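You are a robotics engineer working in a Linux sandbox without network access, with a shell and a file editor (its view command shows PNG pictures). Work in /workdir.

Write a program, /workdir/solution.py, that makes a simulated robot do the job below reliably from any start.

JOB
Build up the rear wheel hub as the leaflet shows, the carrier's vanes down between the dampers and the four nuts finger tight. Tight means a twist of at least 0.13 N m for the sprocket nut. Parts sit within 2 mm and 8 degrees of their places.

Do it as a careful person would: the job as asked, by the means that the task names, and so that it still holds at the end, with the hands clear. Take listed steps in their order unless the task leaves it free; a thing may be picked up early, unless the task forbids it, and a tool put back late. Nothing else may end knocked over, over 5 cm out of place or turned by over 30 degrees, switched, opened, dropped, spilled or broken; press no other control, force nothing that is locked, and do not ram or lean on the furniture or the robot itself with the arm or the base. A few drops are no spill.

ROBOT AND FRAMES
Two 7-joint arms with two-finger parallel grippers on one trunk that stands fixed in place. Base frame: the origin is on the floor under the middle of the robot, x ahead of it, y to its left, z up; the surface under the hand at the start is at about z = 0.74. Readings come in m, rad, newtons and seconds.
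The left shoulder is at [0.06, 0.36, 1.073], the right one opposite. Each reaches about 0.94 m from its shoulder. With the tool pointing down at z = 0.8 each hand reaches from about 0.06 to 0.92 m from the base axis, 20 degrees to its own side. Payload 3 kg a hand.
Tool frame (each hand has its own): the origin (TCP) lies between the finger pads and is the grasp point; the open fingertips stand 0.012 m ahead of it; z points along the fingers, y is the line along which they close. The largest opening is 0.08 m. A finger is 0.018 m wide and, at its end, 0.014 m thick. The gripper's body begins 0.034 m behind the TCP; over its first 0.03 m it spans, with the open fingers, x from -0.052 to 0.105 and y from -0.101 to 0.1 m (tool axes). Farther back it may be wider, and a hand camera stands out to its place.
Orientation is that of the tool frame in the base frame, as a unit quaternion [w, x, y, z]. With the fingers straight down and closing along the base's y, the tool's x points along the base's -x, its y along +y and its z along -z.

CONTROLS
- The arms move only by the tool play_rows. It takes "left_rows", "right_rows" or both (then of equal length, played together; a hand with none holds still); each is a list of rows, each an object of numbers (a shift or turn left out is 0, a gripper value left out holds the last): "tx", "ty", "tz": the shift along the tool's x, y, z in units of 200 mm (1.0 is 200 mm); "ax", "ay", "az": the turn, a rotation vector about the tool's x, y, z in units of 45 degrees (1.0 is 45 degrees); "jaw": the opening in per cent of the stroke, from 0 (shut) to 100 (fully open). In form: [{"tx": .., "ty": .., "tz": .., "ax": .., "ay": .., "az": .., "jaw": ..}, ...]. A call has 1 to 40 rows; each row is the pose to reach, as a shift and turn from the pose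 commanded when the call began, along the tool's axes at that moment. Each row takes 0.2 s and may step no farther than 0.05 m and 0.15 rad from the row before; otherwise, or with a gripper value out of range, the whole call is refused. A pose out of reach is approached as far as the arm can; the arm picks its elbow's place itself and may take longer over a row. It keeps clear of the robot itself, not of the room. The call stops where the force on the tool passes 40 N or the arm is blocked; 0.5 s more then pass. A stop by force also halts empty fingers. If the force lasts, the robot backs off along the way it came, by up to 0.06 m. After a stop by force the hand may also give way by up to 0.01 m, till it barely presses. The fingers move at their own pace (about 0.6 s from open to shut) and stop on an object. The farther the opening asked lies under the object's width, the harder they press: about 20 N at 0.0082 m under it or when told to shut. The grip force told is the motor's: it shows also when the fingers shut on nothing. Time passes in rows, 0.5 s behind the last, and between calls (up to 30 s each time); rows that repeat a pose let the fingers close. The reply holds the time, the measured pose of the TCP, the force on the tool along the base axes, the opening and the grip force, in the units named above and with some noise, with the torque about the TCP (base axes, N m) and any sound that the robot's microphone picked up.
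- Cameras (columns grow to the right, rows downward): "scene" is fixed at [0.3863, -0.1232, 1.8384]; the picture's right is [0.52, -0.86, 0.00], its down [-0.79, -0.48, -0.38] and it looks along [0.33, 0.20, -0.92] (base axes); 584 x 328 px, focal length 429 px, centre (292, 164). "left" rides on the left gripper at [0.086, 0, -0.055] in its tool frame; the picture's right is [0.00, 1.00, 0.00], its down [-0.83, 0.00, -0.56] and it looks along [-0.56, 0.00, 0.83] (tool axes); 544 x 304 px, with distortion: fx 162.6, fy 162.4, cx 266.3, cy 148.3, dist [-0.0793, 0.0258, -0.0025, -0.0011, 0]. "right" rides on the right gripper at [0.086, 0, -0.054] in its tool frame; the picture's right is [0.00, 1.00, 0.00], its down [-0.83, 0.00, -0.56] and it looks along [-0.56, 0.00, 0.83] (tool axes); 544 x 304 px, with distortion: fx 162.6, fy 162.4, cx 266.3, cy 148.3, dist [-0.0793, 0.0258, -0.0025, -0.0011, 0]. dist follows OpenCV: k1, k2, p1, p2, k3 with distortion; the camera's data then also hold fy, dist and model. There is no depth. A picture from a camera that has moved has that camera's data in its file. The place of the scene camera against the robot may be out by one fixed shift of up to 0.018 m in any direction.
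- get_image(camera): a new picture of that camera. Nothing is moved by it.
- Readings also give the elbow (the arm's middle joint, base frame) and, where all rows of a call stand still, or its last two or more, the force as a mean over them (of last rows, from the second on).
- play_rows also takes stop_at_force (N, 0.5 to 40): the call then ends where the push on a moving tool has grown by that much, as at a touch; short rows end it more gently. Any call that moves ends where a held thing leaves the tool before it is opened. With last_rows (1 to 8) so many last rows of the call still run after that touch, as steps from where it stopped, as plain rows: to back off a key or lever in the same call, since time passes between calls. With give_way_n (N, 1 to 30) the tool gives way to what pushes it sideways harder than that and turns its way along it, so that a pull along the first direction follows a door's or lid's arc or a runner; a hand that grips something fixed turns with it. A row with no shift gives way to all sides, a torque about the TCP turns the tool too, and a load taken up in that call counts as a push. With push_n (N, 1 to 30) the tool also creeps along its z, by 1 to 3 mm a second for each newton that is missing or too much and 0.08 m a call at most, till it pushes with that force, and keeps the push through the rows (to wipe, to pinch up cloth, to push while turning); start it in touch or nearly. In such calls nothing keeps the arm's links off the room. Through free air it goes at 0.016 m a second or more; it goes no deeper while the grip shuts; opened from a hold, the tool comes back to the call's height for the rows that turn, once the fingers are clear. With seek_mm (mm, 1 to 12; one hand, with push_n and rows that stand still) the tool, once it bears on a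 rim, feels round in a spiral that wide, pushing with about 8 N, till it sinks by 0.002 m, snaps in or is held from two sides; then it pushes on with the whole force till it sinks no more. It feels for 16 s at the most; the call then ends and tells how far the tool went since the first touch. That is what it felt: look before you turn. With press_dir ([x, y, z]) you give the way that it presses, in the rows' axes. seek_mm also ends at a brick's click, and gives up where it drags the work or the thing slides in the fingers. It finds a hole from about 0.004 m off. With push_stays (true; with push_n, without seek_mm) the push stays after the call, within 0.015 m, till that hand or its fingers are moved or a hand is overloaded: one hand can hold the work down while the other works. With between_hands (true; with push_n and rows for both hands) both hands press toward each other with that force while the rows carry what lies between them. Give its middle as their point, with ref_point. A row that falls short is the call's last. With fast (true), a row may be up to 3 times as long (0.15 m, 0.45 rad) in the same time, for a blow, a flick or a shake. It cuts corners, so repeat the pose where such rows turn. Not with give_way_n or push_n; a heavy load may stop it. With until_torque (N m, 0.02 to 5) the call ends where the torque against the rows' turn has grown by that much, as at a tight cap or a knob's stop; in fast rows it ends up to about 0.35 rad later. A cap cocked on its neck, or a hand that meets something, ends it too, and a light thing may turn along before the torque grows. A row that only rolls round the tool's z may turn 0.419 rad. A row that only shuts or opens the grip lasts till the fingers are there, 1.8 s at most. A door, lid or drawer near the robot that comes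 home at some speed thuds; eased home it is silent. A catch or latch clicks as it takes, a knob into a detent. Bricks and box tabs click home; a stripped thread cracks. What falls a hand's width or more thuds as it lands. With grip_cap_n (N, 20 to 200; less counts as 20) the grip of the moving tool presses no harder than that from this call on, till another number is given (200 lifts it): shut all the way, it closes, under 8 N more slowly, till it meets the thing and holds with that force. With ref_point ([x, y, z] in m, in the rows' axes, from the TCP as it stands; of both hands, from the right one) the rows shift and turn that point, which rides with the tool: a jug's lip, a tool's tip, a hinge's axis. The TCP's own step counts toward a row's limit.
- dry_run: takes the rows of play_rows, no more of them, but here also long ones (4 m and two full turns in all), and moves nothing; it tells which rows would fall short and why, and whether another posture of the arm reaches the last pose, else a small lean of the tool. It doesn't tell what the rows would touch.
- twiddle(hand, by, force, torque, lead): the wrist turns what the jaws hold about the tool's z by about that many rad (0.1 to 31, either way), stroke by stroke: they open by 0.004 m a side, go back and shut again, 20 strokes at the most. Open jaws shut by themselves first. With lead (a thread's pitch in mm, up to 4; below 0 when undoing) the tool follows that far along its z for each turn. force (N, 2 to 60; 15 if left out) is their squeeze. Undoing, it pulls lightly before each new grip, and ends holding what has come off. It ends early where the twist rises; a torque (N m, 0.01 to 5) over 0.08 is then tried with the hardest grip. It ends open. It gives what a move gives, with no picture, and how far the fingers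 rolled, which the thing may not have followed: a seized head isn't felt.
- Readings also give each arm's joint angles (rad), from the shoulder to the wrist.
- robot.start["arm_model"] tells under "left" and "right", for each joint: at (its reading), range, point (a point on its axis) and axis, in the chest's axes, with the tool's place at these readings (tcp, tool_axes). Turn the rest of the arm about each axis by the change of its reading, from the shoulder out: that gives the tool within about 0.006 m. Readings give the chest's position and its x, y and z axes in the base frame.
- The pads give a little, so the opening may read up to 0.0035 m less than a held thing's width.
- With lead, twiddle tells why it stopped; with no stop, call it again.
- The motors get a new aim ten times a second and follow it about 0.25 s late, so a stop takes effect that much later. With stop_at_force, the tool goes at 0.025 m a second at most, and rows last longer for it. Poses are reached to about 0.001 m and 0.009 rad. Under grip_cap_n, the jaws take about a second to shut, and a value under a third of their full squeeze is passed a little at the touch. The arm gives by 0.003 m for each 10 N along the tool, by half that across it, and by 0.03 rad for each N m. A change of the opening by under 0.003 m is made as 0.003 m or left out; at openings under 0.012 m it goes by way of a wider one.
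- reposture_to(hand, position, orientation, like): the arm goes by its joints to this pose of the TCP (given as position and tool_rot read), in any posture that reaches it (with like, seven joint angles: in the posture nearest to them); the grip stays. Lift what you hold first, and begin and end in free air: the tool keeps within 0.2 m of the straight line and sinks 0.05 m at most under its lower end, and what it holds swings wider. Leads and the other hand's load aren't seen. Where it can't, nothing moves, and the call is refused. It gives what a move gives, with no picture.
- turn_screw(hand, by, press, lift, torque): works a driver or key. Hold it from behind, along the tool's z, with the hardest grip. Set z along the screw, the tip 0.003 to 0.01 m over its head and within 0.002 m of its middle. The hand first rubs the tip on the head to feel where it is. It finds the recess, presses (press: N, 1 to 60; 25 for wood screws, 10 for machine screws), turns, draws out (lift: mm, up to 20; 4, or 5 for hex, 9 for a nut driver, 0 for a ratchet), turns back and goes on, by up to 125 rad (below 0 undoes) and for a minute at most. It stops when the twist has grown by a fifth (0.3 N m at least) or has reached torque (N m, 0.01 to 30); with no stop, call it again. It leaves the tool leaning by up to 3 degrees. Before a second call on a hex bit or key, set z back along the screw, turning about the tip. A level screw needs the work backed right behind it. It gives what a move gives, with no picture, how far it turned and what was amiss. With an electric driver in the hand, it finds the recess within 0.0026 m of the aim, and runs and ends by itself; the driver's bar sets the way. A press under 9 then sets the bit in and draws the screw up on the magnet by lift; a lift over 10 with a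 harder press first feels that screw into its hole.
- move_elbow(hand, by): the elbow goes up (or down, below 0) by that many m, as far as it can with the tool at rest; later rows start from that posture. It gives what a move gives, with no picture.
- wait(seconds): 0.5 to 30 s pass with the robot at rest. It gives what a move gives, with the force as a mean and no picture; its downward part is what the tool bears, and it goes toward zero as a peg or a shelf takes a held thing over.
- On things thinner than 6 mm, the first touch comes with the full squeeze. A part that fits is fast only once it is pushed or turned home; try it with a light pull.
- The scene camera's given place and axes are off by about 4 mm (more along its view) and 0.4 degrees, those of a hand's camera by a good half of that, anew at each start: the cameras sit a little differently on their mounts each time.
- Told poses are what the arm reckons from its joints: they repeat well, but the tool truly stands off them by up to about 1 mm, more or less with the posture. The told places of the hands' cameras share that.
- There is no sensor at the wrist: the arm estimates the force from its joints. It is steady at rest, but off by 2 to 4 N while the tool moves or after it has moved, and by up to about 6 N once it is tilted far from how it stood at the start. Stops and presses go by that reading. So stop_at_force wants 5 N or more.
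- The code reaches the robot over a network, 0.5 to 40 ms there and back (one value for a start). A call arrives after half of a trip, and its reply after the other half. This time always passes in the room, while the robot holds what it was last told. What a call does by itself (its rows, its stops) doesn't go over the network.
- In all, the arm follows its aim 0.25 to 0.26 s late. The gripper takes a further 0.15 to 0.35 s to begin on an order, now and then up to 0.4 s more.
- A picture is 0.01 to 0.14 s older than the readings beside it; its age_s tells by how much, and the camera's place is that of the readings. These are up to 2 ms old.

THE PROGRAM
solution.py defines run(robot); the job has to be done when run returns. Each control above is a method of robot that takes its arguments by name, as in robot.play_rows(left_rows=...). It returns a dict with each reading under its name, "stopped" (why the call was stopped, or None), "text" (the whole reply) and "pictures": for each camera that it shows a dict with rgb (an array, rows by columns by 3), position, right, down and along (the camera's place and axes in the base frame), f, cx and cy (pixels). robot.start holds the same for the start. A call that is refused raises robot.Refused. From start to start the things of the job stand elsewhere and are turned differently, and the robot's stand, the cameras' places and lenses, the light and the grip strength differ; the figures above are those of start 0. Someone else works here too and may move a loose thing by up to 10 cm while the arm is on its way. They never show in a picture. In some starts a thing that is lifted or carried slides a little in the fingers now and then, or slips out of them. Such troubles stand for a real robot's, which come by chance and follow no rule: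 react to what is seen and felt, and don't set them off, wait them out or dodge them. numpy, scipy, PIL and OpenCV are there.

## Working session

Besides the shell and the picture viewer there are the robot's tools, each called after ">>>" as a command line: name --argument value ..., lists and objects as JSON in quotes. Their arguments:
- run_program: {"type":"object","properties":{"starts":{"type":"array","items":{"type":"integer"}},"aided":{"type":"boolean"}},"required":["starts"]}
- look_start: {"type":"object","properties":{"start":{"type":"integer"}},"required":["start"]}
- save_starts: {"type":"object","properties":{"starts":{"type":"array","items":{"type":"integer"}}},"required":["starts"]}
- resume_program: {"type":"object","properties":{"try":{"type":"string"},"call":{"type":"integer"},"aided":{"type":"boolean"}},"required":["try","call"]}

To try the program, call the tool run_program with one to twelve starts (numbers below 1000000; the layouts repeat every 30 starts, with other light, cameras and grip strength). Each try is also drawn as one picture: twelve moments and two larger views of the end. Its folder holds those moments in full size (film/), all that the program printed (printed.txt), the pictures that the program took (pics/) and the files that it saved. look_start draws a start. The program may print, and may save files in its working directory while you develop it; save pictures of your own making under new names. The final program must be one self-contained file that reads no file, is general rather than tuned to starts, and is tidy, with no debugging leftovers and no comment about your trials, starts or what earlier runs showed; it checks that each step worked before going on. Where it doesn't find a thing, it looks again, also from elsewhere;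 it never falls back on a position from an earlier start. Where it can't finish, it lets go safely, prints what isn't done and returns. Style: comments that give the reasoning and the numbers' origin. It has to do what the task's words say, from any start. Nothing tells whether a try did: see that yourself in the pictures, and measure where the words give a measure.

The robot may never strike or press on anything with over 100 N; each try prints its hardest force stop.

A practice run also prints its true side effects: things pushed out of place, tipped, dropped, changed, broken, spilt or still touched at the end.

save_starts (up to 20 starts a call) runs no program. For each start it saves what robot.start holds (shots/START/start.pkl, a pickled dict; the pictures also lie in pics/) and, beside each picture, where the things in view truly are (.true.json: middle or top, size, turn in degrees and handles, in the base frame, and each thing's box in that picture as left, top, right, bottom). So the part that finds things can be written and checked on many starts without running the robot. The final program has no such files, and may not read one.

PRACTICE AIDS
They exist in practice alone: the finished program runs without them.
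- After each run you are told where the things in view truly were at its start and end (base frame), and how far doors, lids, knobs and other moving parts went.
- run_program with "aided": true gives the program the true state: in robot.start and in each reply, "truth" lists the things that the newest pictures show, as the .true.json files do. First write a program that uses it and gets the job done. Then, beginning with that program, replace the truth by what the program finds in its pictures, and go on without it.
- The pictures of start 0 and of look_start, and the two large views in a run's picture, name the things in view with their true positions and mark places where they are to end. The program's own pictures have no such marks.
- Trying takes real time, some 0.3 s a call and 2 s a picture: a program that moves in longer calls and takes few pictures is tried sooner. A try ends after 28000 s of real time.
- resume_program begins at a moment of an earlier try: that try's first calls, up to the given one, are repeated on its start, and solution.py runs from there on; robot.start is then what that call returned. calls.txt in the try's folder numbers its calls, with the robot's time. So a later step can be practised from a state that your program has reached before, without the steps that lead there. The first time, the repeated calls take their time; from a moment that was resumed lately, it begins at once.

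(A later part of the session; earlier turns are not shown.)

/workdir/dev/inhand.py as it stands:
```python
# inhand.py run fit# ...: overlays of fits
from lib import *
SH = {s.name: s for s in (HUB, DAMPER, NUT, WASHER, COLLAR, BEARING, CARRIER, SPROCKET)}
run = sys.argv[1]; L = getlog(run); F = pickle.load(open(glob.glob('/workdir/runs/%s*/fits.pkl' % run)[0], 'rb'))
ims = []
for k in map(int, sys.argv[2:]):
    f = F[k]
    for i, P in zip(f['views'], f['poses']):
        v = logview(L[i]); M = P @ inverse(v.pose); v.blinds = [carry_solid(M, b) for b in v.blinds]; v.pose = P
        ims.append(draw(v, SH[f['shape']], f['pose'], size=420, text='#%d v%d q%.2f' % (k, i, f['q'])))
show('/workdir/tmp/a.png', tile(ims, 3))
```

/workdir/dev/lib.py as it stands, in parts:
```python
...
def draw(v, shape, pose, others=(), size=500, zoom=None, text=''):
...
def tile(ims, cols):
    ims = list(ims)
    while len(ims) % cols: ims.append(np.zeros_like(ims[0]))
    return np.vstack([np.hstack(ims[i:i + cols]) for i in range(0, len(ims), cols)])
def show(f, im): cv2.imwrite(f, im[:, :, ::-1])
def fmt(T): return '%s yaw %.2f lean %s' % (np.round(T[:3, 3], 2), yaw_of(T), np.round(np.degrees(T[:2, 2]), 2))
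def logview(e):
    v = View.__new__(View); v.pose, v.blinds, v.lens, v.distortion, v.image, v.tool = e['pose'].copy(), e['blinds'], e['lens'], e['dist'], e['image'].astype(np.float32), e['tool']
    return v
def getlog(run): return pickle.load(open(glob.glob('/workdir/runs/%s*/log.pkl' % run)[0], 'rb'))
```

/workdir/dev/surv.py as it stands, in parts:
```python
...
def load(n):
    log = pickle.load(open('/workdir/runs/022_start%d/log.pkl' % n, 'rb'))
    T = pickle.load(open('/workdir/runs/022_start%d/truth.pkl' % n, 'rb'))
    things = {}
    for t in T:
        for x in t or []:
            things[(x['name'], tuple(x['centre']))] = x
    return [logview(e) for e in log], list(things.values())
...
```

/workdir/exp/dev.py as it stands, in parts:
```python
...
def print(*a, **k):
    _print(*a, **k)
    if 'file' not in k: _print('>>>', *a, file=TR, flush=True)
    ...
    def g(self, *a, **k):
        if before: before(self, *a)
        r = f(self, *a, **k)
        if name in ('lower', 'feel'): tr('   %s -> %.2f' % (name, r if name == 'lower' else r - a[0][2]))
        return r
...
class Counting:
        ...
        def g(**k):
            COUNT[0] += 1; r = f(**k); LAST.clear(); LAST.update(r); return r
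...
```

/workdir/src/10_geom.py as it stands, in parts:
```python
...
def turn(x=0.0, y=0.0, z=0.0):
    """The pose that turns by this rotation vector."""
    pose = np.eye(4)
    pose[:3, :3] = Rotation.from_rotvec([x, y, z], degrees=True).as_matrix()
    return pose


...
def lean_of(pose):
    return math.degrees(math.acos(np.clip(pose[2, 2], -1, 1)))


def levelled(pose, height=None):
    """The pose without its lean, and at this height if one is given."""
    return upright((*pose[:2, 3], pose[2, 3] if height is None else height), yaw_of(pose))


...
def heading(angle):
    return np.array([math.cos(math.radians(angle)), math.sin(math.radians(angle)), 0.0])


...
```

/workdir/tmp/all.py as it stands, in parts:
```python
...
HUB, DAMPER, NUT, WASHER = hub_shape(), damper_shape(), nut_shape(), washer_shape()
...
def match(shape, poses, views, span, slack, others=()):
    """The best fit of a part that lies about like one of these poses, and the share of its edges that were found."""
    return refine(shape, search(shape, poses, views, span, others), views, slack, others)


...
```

View /workdir/tmp/a.png

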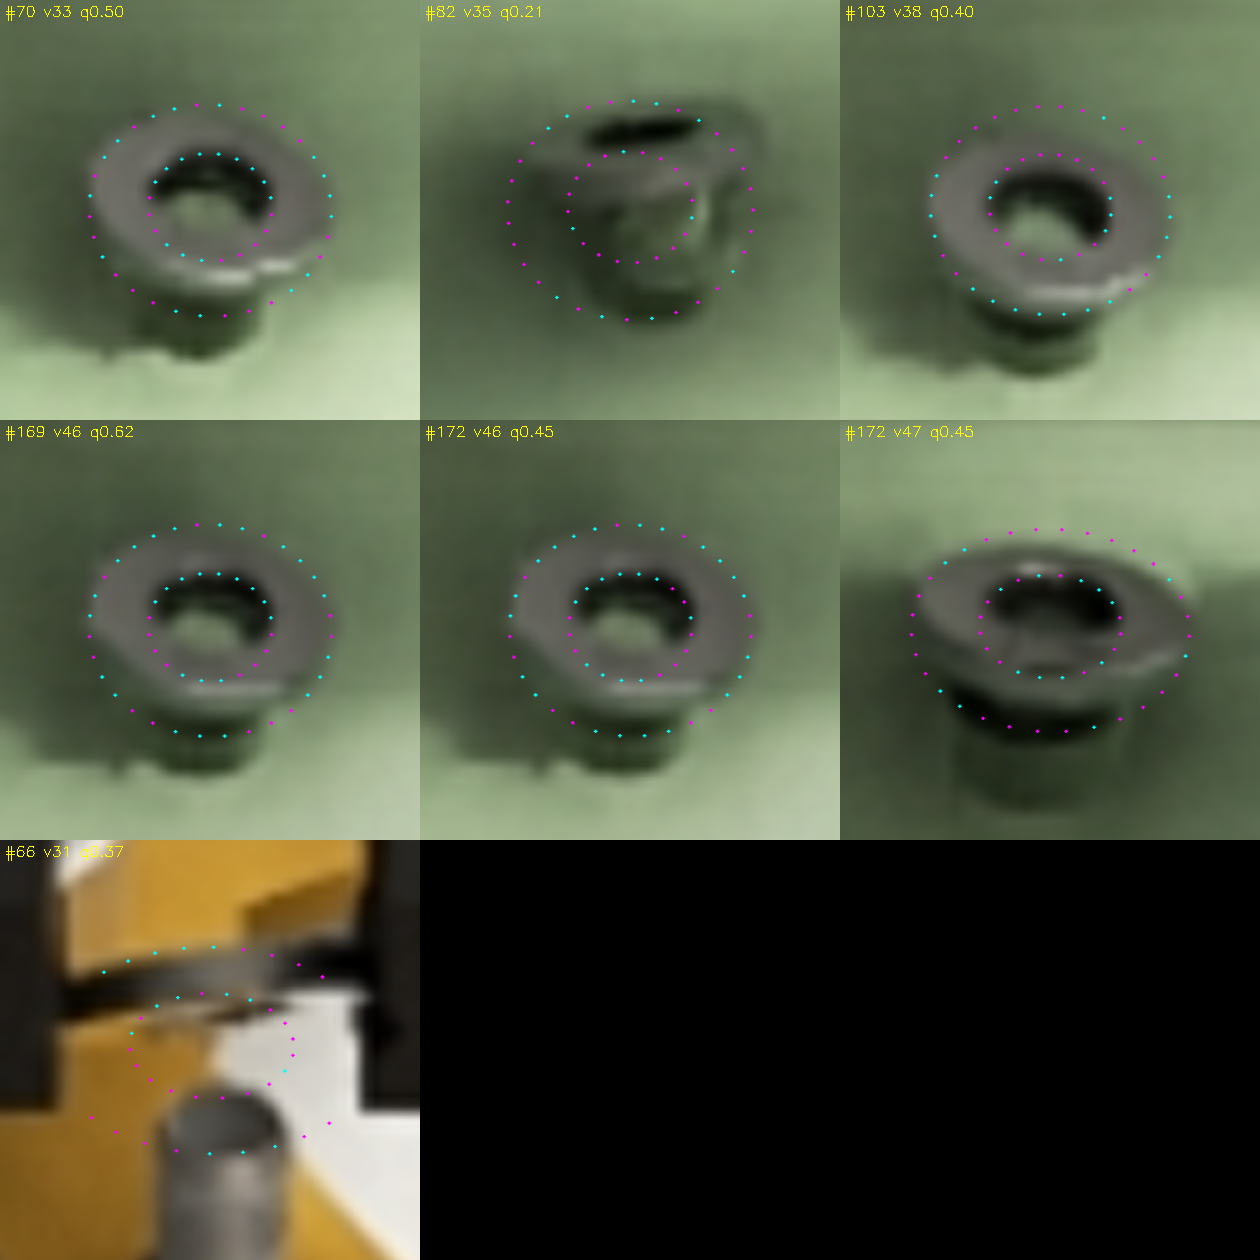

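```bash
cd /workdir/dev && cat > slant.py <<'EOF'
from lib import *
ims = []
def test(run, draw_=False):
    L = getlog(run); F = pickle.load(open(glob.glob('/workdir/runs/%s*/fits.pkl' % run)[0], 'rb'))
    ex = [(k, f) for k, f in enumerate(F) if f['shape'] == 'washer' and 'examine' in f['who']]
    for j in range(0, len(ex), 3):
        k, f = ex[j]; share = max(g['q'] for _, g in ex[j:j + 3])
        views = [logview(L[i]) for i in f['views']]
        p0 = levelled(f['pose'])
        slants = [p0 @ turn(*lean * heading(a)) for lean in (15, 30) for a in range(0, 360, 45)]
        pose, more = match(WASHER, slants, views, 12 if len(views) == 1 else 3, (5, 5, 2, 10, 10, 1))
        print(run, k, len(views), 'level %.2f  slant %.2f lean %.0f' % (share, more, lean_of(pose)), fmt(pose), '<<<' * int(more > share + 0.15 and lean_of(pose) > 8))
        if draw_: ims.append(draw(views[-1], WASHER, pose, size=300, text='%d %.2f %.2f' % (k, share, more)))
test('031_start59', True)
for r in ('027_start34', '027_start49', '027_start54', '027_start58', '027_start60', '027_start63', '027_start65', '026_start36', '026_start52'): test(r)
show('/workdir/tmp/a.png', tile(ims[8:], 5))
EOF
python slant.py | cut -c1-130
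```

```text
031_start59 0 1 level 0.85  slant 0.83 lean 4 [824.16 374.58 755.66] yaw -0.05 lean [-0.37  3.71] 
031_start59 3 2 level 0.85  slant 0.88 lean 2 [823.62 374.6  756.79] yaw -0.17 lean [-0.07 -2.02] 
031_start59 19 1 level 0.87  slant 0.87 lean 5 [824.42 314.5  755.75] yaw 0.13 lean [-2.83  4.21] 
031_start59 22 2 level 0.81  slant 0.83 lean 3 [824.42 314.63 755.77] yaw 0.04 lean [-2.32 -1.93] 
031_start59 36 1 level 0.77  slant 0.65 lean 13 [823.4  434.63 756.12] yaw 0.09 lean [12.93 -0.67] 
031_start59 39 2 level 0.83  slant 0.83 lean 2 [824.75 434.43 755.5 ] yaw -0.23 lean [-1.62  0.21] 
031_start59 51 1 level 0.71  slant 0.71 lean 7 [824.8  254.53 755.28] yaw -0.08 lean [-4.15 -5.1 ] 
031_start59 54 2 level 0.83  slant 0.83 lean 3 [824.52 254.68 755.72] yaw 0.06 lean [-2.7  -2.16] 
031_start59 70 1 level 0.52  slant 0.81 lean 17 [827.82 373.25 755.71] yaw 0.74 lean [15.79 -5.45] <<<
031_start59 73 1 level 0.50  slant 0.38 lean 36 [760.18 317.04 754.32] yaw -0.73 lean [-21.95 -25.4 ] 
031_start59 76 1 level 0.63  slant 0.56 lean 16 [823.9  373.34 755.89] yaw -0.15 lean [-16.17  -1.08] 
031_start59 79 1 level 0.38  slant 0.42 lean 28 [705.26 153.97 755.97] yaw -0.59 lean [  1.97 -26.93] 
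031_start59 82 1 level 0.37  slant 0.50 lean 36 [829.32 253.96 755.72] yaw 0.50 lean [33.42 -1.65] 
031_start59 85 1 level 0.56  slant 0.67 lean 29 [761.92 254.52 754.  ] yaw -1.55 lean [-5.1  27.07] 
031_start59 88 1 level 0.40  slant 0.35 lean 24 [761.27 433.84 754.05] yaw 0.10 lean [-23.17   0.72] 
031_start59 91 1 level 0.25  slant 0.37 lean 44 [705.4  141.88 755.67] yaw -1.07 lean [  3.18 -39.95] 
031_start59 103 1 level 0.44  slant 0.87 lean 22 [828.22 373.45 755.81] yaw 0.51 lean [20.92 -3.73] <<<
031_start59 106 1 level 0.52  slant 0.63 lean 25 [761.88 314.87 754.01] yaw -0.46 lean [14.58 19.16] 
031_start59 109 1 level 0.52  slant 0.54 lean 12 [824.19 373.84 756.16] yaw -0.36 lean [-9.82  6.07] 
031_start59 112 1 level 0.33  slant 0.27 lean 32 [818.4  319.44 754.45] yaw 1.71 lean [30.14 -5.58] 
031_start59 169 1 level 0.62  slant 0.67 lean 13 [827.23 373.32 756.43] yaw -0.31 lean [10.55 -7.21] 
031_start59 172 2 level 0.47  slant 0.78 lean 20 [828.1  373.31 756.1 ] yaw 0.96 lean [17.78 -7.07] <<<
031_start59 175 1 level 0.56  slant 0.75 lean 30 [762.14 375.03 753.45] yaw -1.08 lean [-3.59 28.39] <<<
031_start59 178 1 level 0.48  slant 0.48 lean 13 [824.2  374.15 755.96] yaw 0.34 lean [-10.82  -7.26] 
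031_start59 181 1 level 0.35  slant 0.42 lean 36 [699.97 157.47 755.64] yaw 0.46 lean [ -1.26 -33.81] 
031_start59 274 1 level 0.52  slant 0.75 lean 19 [827.86 373.21 755.71] yaw -0.96 lean [17.2  -7.09] <<<
031_start59 277 1 level 0.54  slant 0.71 lean 33 [762.39 374.68 753.84] yaw -1.66 lean [-5.38 30.57] <<<
031_start59 280 1 level 0.50  slant 0.63 lean 18 [823.59 374.5  756.91] yaw -0.86 lean [-16.14   7.05] 
031_start59 283 1 level 0.25  slant 0.35 lean 38 [817.28 318.96 755.16] yaw -2.18 lean [34.21  6.91] 
031_start59 385 1 level 0.23  slant 0.13 lean 31 [ 743.09 -570.68  755.08] yaw -1.54 lean [ 24.21 -17.08] 
031_start59 388 1 level 0.44  slant 0.46 lean 13 [ 747.68 -551.73  756.08] yaw -0.34 lean [-10.57   6.95] 
031_start59 391 1 level 0.33  slant 0.98 lean 41 [ 842.73 -770.57  754.49] yaw 0.08 lean [37.29 -0.26] <<<
031_start59 394 1 level 0.46  slant 0.50 lean 31 [ 844.76 -764.38  755.38] yaw -1.99 lean [ 24.81 -15.52] 
031_start59 496 1 level 0.50  slant 0.79 lean 17 [827.57 373.46 755.6 ] yaw 0.77 lean [15.83 -5.72] <<<
031_start59 499 1 level 0.58  slant 0.67 lean 32 [762.03 374.89 753.75] yaw -1.18 lean [-3.88 30.18] 
031_start59 502 1 level 0.62  slant 0.60 lean 26 [823.53 373.71 756.2 ] yaw 1.16 lean [-20.2  -14.53] 
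031_start59 505 1 level 0.35  slant 0.33 lean 34 [819.15 320.54 754.66] yaw -1.24 lean [ 25.21 -19.51] 
031_start59 517 1 level 0.42  slant 0.37 lean 19 [819.81 436.52 755.37] yaw 0.12 lean [18.51 -0.97] 
031_start59 520 1 level 0.46  slant 0.73 lean 32 [761.94 374.29 754.04] yaw -0.22 lean [-20.71 -21.68] <<<
031_start59 523 1 level 0.58  slant 0.62 lean 15 [761.96 434.73 753.98] yaw 0.33 lean [11.8   8.34] 
031_start59 526 1 level 0.44  slant 0.58 lean 13 [761.8  254.1  754.54] yaw -0.66 lean [  4.83 -11.98] 
031_start59 547 1 level 0.37  slant 0.71 lean 43 [830.36 254.15 755.5 ] yaw 1.13 lean [38.73 -3.4 ] <<<
031_start59 550 1 level 0.54  slant 0.69 lean 33 [761.93 254.84 754.14] yaw -1.85 lean [-5.98 30.6 ] <<<
031_start59 553 1 level 0.40  slant 0.62 lean 32 [761.3  313.45 754.43] yaw 1.64 lean [ 17.12 -24.72] <<<
031_start59 556 1 level 0.33  slant 0.62 lean 40 [760.61 372.42 754.9 ] yaw -0.93 lean [-36.55  -2.89] <<<
031_start59 586 1 level 0.40  slant 0.31 lean 33 [823.45 433.2  755.07] yaw -0.87 lean [-2.82 31.01] 
031_start59 589 1 level 0.54  slant 0.58 lean 28 [761.45 375.13 754.1 ] yaw -1.48 lean [15.34 22.3 ] 
031_start59 592 1 level 0.63  slant 0.63 lean 31 [762.01 434.79 753.59] yaw -1.51 lean [-4.95 28.78] 
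031_start59 595 1 level 0.35  slant 0.37 lean 31 [760.8  258.93 754.22] yaw -1.08 lean [-29.5   -3.59] 
031_start59 652 1 level 0.21  slant 0.37 lean 31 [679.3  -67.96 755.37] yaw -0.11 lean [-0.34 29.41] <<<
031_start59 655 1 level 0.46  slant 0.65 lean 38 [ 833.32 -112.89  755.19] yaw 0.90 lean [34.79 -2.89] <<<
031_start59 658 1 level 0.35  slant 1.00 lean 34 [862.14 226.05 755.28] yaw -0.32 lean [32.06  1.03] <<<
031_start59 661 1 level 0.33  slant 0.65 lean 32 [785.81 208.91 755.7 ] yaw 1.07 lean [ 3.57 30.37] <<<
027_start34 376 1 level 0.87  slant 0.63 lean 12 [834.94 331.63 755.8 ] yaw 0.25 lean [11.97 -1.88] 
027_start34 379 2 level 0.82  slant 0.83 lean 2 [836.52 331.72 754.73] yaw -0.29 lean [-2.25 -0.85] 
027_start34 387 1 level 0.81  slant 0.83 lean 8 [838.63 271.4  755.09] yaw 0.03 lean [-5.39  5.79] 
027_start34 390 2 level 0.84  slant 0.87 lean 3 [839.03 271.48 754.46] yaw -0.23 lean [-2.99  0.56] 
027_start34 398 1 level 0.85  slant 0.87 lean 4 [840.32 212.08 755.79] yaw 0.01 lean [-2.72 -2.66] 
027_start34 401 2 level 0.89  slant 0.90 lean 2 [840.64 212.   755.23] yaw 0.10 lean [-1.95 -0.9 ] 
027_start34 409 1 level 0.88  slant 0.87 lean 2 [842.72 152.34 755.69] yaw 0.17 lean [1.48 1.13] 
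027_start34 412 2 level 0.88  slant 0.89 lean 1 [843.11 152.24 755.08] yaw -0.01 lean [0.21 0.54] 
027_start49 398 1 level 0.81  slant 0.60 lean 13 [824.53 384.05 755.82] yaw 0.08 lean [9.45 8.54] 
027_start49 401 2 level 0.72  slant 0.75 lean 2 [825.68 384.41 755.32] yaw 0.18 lean [-1.93  0.22] 
027_start49 409 1 level 0.85  slant 0.54 lean 13 [823.73 323.81 757.18] yaw -0.18 lean [ 8.3  10.27] 
027_start49 412 2 level 0.74  slant 0.82 lean 5 [826.   324.43 754.59] yaw 0.20 lean [-4.26 -2.12] 
027_start49 420 1 level 0.75  slant 0.67 lean 12 [823.88 264.5  756.2 ] yaw -0.01 lean [12.02  0.  ] 
027_start49 423 2 level 0.81  slant 0.82 lean 2 [825.03 264.52 755.86] yaw -0.21 lean [-1.93 -0.24] 
027_start49 431 1 level 0.81  slant 0.88 lean 4 [823.98 204.62 756.83] yaw -0.32 lean [-3.93  0.59] 
027_start49 434 2 level 0.83  slant 0.87 lean 2 [824.3  204.59 756.41] yaw -0.24 lean [-1.77  0.12] 
027_start54 357 1 level 0.58  slant 0.60 lean 10 [827.44 234.64 755.7 ] yaw -0.10 lean [ 7.78 -6.55] 
027_start54 360 2 level 0.59  slant 0.60 lean 7 [827.16 234.43 755.76] yaw -0.13 lean [ 5.27 -3.91] 
027_start54 368 1 level 0.58  slant 0.60 lean 9 [827.12 174.64 755.37] yaw -0.13 lean [ 7.23 -5.72] 
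027_start54 371 2 level 0.62  slant 0.51 lean 7 [826.11 174.83 756.97] yaw -0.31 lean [ 6.47 -3.06] 
027_start54 379 1 level 0.73  slant 0.63 lean 9 [827.43 114.48 756.02] yaw -0.29 lean [ 8.11 -4.79] 
027_start54 382 2 level 0.73  slant 0.61 lean 8 [826.77 114.6  756.71] yaw -0.18 lean [ 6.17 -4.24] 
027_start54 390 1 level 0.67  slant 0.67 lean 10 [827.17  53.87 755.79] yaw -0.54 lean [ 4.   -8.79] 
027_start54 393 2 level 0.68  slant 0.52 lean 9 [826.47  54.32 757.01] yaw 0.01 lean [ 6.11 -6.2 ] 
027_start58 382 1 level 0.75  slant 0.58 lean 12 [824.23 235.09 755.68] yaw -0.20 lean [7.19 9.45] 
027_start58 385 2 level 0.78  slant 0.78 lean 2 [824.67 235.29 755.84] yaw 0.03 lean [0.15 1.79] 
027_start58 393 1 level 0.87  slant 0.85 lean 2 [824.22 175.55 756.01] yaw -0.00 lean [-0.05  2.06] 
027_start58 396 2 level 0.86  slant 0.86 lean 1 [823.9  175.53 756.48] yaw 0.04 lean [0.29 0.76] 
027_start58 404 1 level 0.85  slant 0.88 lean 2 [824.84 115.29 754.97] yaw -0.17 lean [-2.2  0.3] 
027_start58 407 2 level 0.88  slant 0.91 lean 2 [824.2  115.37 755.85] yaw -0.21 lean [-1.69 -0.46] 
027_start58 436 1 level 0.87  slant 0.85 lean 2 [823.91  55.42 756.13] yaw -0.21 lean [-1.62  0.44] 
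027_start58 439 2 level 0.81  slant 0.79 lean 0 [824.1   55.37 755.99] yaw -0.05 lean [-0.28  0.37] 
027_start60 361 1 level 0.90  slant 0.65 lean 13 [823.62 375.53 755.93] yaw -0.35 lean [12.9  2.7] 
027_start60 364 2 level 0.84  slant 0.88 lean 3 [825.3  375.84 754.77] yaw -0.32 lean [-2.96 -0.48] 
027_start60 372 1 level 0.96  slant 0.98 lean 3 [825.51 315.87 754.86] yaw -0.11 lean [-2.8   1.72] 
027_start60 375 2 level 0.94  slant 0.92 lean 3 [825.72 315.9  754.38] yaw -0.30 lean [-3.24  0.17] 
027_start60 383 1 level 0.85  slant 0.67 lean 13 [823.94 435.91 755.1 ] yaw 0.00 lean [13.16 -0.02] 
027_start60 386 2 level 0.84  slant 0.83 lean 0 [824.68 435.88 755.68] yaw 0.04 lean [0.18 0.31] 
027_start60 394 1 level 0.79  slant 0.79 lean 6 [825.47 255.4  754.22] yaw 0.21 lean [-5.45 -3.3 ] 
027_start60 397 2 level 0.79  slant 0.85 lean 4 [825.6  255.52 754.05] yaw 0.27 lean [-3.83 -0.92] 
027_start63 365 1 level 0.71  slant 0.71 lean 9 [826.44 235.38 755.44] yaw -0.02 lean [ 6.46 -6.23] 
027_start63 368 2 level 0.77  slant 0.62 lean 8 [825.86 235.51 756.29] yaw -0.04 lean [ 5.57 -5.22] 
027_start63 376 1 level 0.88  slant 0.85 lean 9 [825.03 175.95 756.1 ] yaw 0.12 lean [-6.63 -5.41] 
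027_start63 379 2 level 0.87  slant 0.88 lean 2 [825.59 175.9  755.8 ] yaw 0.05 lean [-0.2  -1.62] 
027_start63 387 1 level 0.83  slant 0.87 lean 3 [824.94 116.24 756.23] yaw -0.22 lean [-2.63  0.17] 
027_start63 390 2 level 0.85  slant 0.59 lean 8 [826.21 115.98 756.19] yaw 0.19 lean [ 8.1  -1.37] 
027_start63 405 1 level 0.46  slant 0.31 lean 28 [826.01 114.29 755.16] yaw 0.52 lean [20.19 17.74] 
027_start63 408 1 level 0.48  slant 0.62 lean 22 [763.5   56.13 753.73] yaw -0.73 lean [11.36 18.7 ] 
027_start63 411 1 level 0.46  slant 0.58 lean 33 [762.99 174.65 754.18] yaw 2.17 lean [ 16.72 -26.65] 
027_start63 414 1 level 0.81  slant 0.40 lean 35 [818.2  176.21 755.42] yaw -0.12 lean [32.96  0.44] 
027_start63 417 1 level 0.86  slant 0.54 lean 15 [835.73  51.56 743.88] yaw 0.60 lean [ -4.28 -13.99] 
027_start63 420 2 level 0.41  slant 0.44 lean 25 [835.09  52.47 742.49] yaw -0.59 lean [-18.79  15.95] 
027_start65 367 1 level 0.79  slant 0.87 lean 4 [851.45 230.35 755.37] yaw -0.26 lean [-1.95  3.32] 
027_start65 370 2 level 0.79  slant 0.63 lean 7 [852.36 229.87 755.79] yaw -0.19 lean [ 5.86 -4.17] 
027_start65 378 1 level 0.79  slant 0.87 lean 3 [846.23 170.8  756.09] yaw -0.36 lean [-2.72  0.54] 
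027_start65 381 2 level 0.75  slant 0.84 lean 2 [846.25 170.69 756.02] yaw -0.25 lean [-1.91 -0.19] 
027_start65 389 1 level 0.81  slant 0.90 lean 4 [842.11 110.62 755.49] yaw 0.07 lean [-3.47 -2.8 ] 
027_start65 392 2 level 0.83  slant 0.73 lean 3 [842.39 110.79 755.77] yaw 0.10 lean [2.14 1.34] 
027_start65 400 1 level 0.96  slant 0.62 lean 8 [838.51  50.78 755.62] yaw 0.16 lean [ 7.52 -1.2 ] 
027_start65 403 2 level 0.93  slant 0.89 lean 1 [837.47  50.96 755.57] yaw 0.06 lean [0.57 0.24] 
026_start36 329 1 level 0.71  slant 0.58 lean 15 [820.63 330.15 754.48] yaw 0.36 lean [12.07  8.19] 
026_start36 332 2 level 0.71  slant 0.75 lean 2 [821.82 330.56 754.13] yaw 0.28 lean [-1.78  1.02] 
026_start36 339 1 level 0.71  slant 0.60 lean 16 [825.26 270.38 755.1 ] yaw -0.51 lean [ 8.05 13.46] 
026_start36 342 2 level 0.72  slant 0.81 lean 3 [825.92 270.95 755.23] yaw 0.11 lean [0.93 2.53] 
026_start36 349 1 level 0.85  slant 0.60 lean 12 [832.16 210.36 754.57] yaw 0.12 lean [ 7.37 -8.73] 
026_start36 352 2 level 0.82  slant 0.61 lean 8 [831.78 211.03 755.2 ] yaw 0.21 lean [ 7.51 -1.73] 
026_start36 359 1 level 0.87  slant 0.65 lean 10 [837.1  150.3  754.41] yaw 0.11 lean [ 6.76 -7.92] 
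026_start36 362 2 level 0.78  slant 0.56 lean 6 [836.47 150.55 754.51] yaw -0.20 lean [ 1.46 -6.19] 
026_start52 369 1 level 0.90  slant 0.83 lean 4 [850.3  233.73 754.97] yaw 0.15 lean [-3.51 -1.86] 
026_start52 372 2 level 0.85  slant 0.61 lean 8 [850.81 233.48 755.87] yaw -0.15 lean [ 6.4  -4.87] 
026_start52 379 1 level 0.92  slant 0.96 lean 4 [847.93 173.53 756.16] yaw 0.08 lean [-3.21 -2.35] 
026_start52 382 2 level 0.87  slant 0.62 lean 7 [848.83 173.29 756.33] yaw -0.10 lean [ 5.41 -4.38] 
026_start52 389 1 level 0.77  slant 0.79 lean 2 [846.62 113.7  755.57] yaw -0.25 lean [-1.84  0.74] 
026_start52 392 2 level 0.82  slant 0.82 lean 2 [846.56 113.59 755.58] yaw 0.06 lean [-1.85 -1.3 ] 
026_start52 399 1 level 0.92  slant 0.69 lean 8 [845.66  52.9  755.94] yaw 0.14 lean [ 4.64 -6.13] 
026_start52 402 2 level 0.88  slant 0.57 lean 6 [845.81  53.02 755.82] yaw -0.00 lean [ 4.53 -4.49] 
```

View /workdir/tmp/a.png

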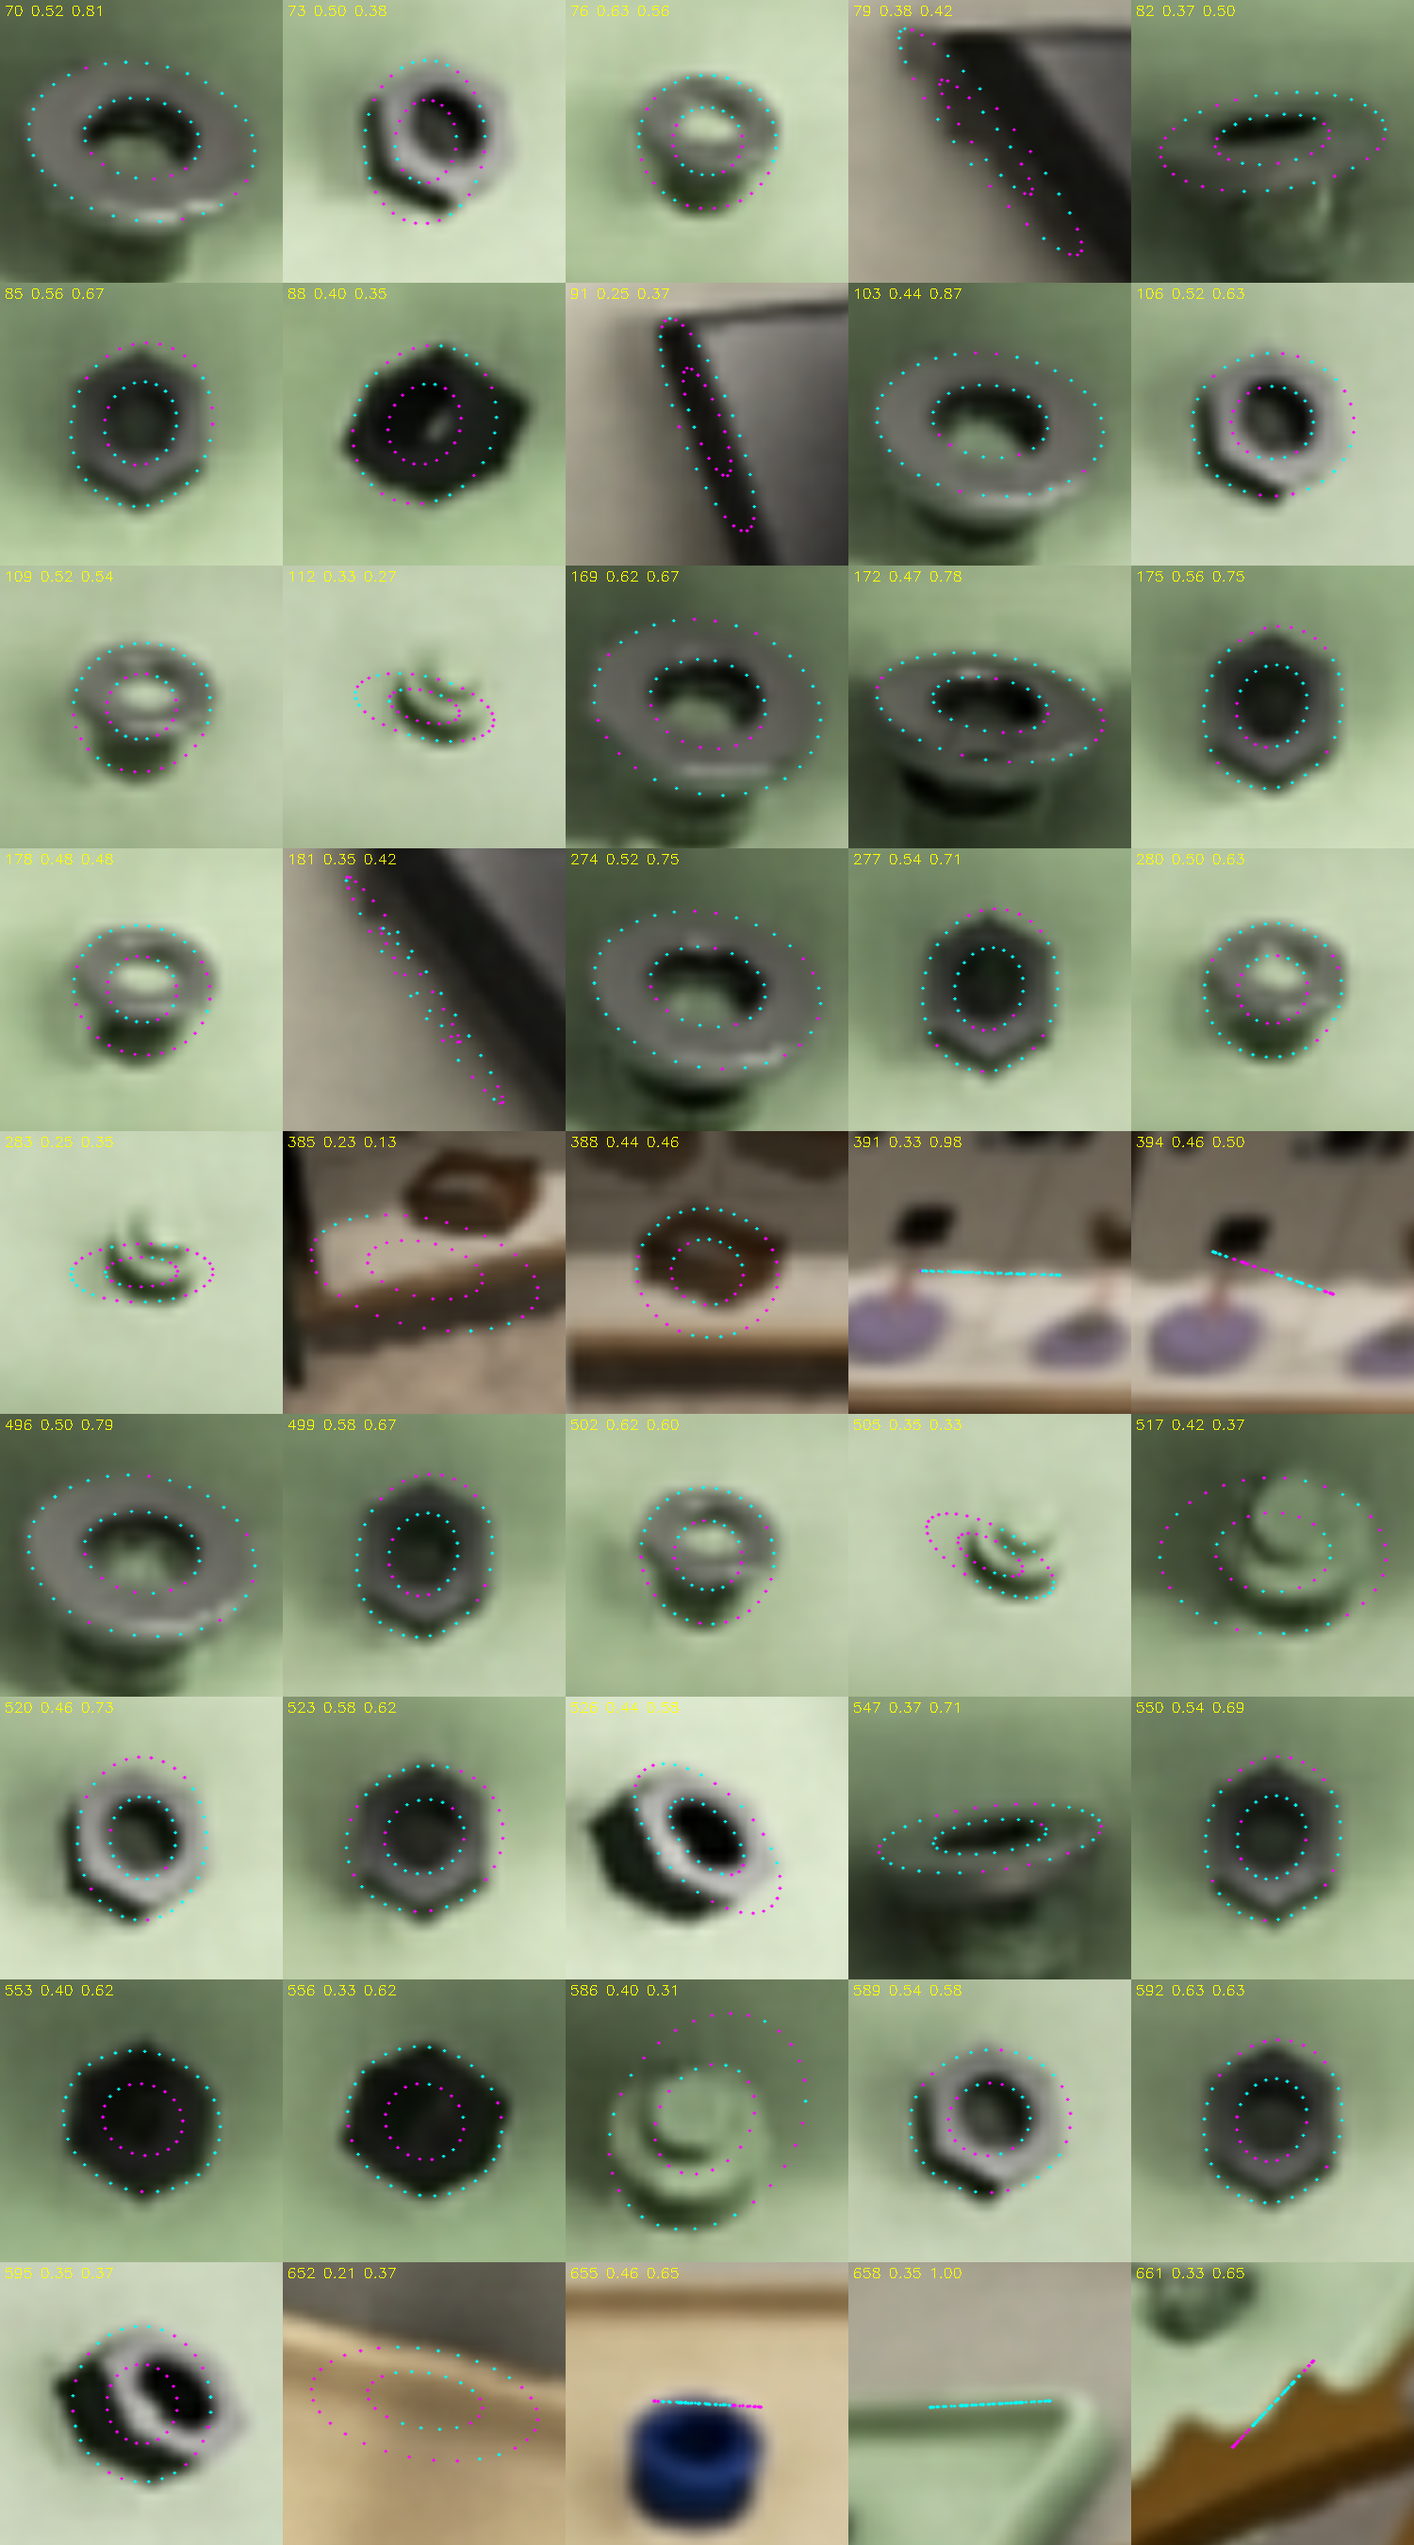

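```bash
cd /workdir/dev && cat > margins.py <<'EOF'
import glob, pickle, sys, collections, numpy as np
out = collections.defaultdict(list)
for run in sorted(sum([glob.glob('/workdir/runs/%s*' % a) for a in sys.argv[1:]], [])):
    F = pickle.load(open(run + '/fits.pkl', 'rb')); best = {}
    for k, f in enumerate(F):
        who = [w for w in f['who'] if w not in ('match', 'identify', '<genexpr>', '<listcomp>')]
        if who[0] in ('examine', 'see_hub', 'verify', 'fit_mount', 'see_load'):
            key = (f['shape'], who[0], tuple(f['views']))
            best[key] = max(best.get(key, (0, 0)), (f['q'], k))
    for (s, w, v), (q, k) in best.items(): out[s, w].append((round(q, 2), run[-2:], k))
for key, v in sorted(out.items()):
    v.sort(); print(key, len(v), 'median', v[len(v) // 2][0], ' '.join('%.2f(%s#%d)' % x for x in v[:7]))
EOF
python margins.py 026 027; python inhand.py 027_start54 357 360 368
```

```text
('bearing', 'examine') 24 median 1.0 0.88(52#256) 0.91(36#243) 0.96(36#241) 0.96(65#266) 0.97(38#282) 0.97(52#254) 0.98(58#262)
('bearing', 'see_load') 32 median 0.92 0.75(65#270) 0.81(36#246) 0.81(65#267) 0.81(65#268) 0.82(52#258) 0.82(52#260) 0.84(63#269)
('bearing', 'verify') 12 median 0.98 0.92(52#263) 0.94(49#270) 0.96(34#263) 0.98(36#249) 0.98(38#289) 0.98(54#267) 0.98(65#273)
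('carrier', 'examine') 24 median 0.72 0.63(52#355) 0.65(52#357) 0.65(65#352) 0.67(34#361) 0.68(34#363) 0.68(36#318) 0.68(65#354)
('carrier', 'see_hub') 14 median 0.67 0.59(36#320) 0.59(65#357) 0.60(52#360) 0.62(34#366) 0.66(38#371) 0.66(49#388) 0.66(59#362)
('carrier', 'see_load') 20 median 0.71 0.63(52#359) 0.66(34#364) 0.66(65#355) 0.68(36#319) 0.68(58#348) 0.68(59#360) 0.68(59#361)
('collar', 'examine') 24 median 0.92 0.71(60#447) 0.80(36#426) 0.80(60#445) 0.88(34#456) 0.88(52#444) 0.88(63#464) 0.89(36#425)
('collar', 'see_load') 35 median 0.77 0.33(60#448) 0.60(60#451) 0.62(52#445) 0.64(59#459) 0.65(34#460) 0.65(36#428) 0.65(36#430)
('damper', 'examine') 204 median 1.0 0.00(38#339) 0.29(34#265) 0.50(49#274) 0.82(65#276) 0.83(49#299) 0.83(65#274) 0.87(49#297)
('damper', 'see_load') 281 median 0.64 0.23(54#338) 0.25(34#348) 0.25(49#370) 0.25(49#379) 0.31(59#300) 0.32(36#264) 0.33(49#339)
('hub', 'fit_mount') 132 median 0.76 0.59(36#2) 0.61(36#3) 0.61(52#3) 0.62(65#4) 0.62(65#5) 0.63(34#2) 0.63(52#2)
('hub', 'see_hub') 263 median 0.76 0.55(54#339) 0.61(54#321) 0.63(36#265) 0.63(52#277) 0.65(52#279) 0.65(54#303) 0.66(34#358)
('nut', 'examine') 102 median 0.97 0.44(58#449) 0.82(58#448) 0.85(36#389) 0.88(58#464) 0.88(58#482) 0.90(49#460) 0.91(36#391)
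('nut', 'see_load') 128 median 0.94 0.24(52#423) 0.50(36#387) 0.53(36#385) 0.53(54#419) 0.63(36#379) 0.63(54#437) 0.71(58#480)
('sprocket', 'examine') 28 median 0.94 0.82(36#324) 0.88(34#370) 0.88(58#376) 0.91(58#365) 0.92(63#359) 0.92(65#361) 0.93(34#367)
('sprocket', 'see_hub') 221 median 0.85 0.54(54#438) 0.58(52#448) 0.60(49#477) 0.60(59#451) 0.64(36#429) 0.64(60#440) 0.65(38#461)
('sprocket', 'see_load') 34 median 0.9 0.67(36#327) 0.68(52#367) 0.70(52#368) 0.75(65#365) 0.78(36#328) 0.79(65#366) 0.83(34#374)
('washer', 'examine') 97 median 0.83 0.46(63#406) 0.58(54#357) 0.58(54#370) 0.59(54#360) 0.62(54#371) 0.67(54#390) 0.68(54#393)
('washer', 'see_load') 130 median 0.84 0.24(65#409) 0.47(54#396) 0.50(54#401) 0.55(54#385) 0.58(54#363) 0.58(63#393) 0.61(54#374)
```

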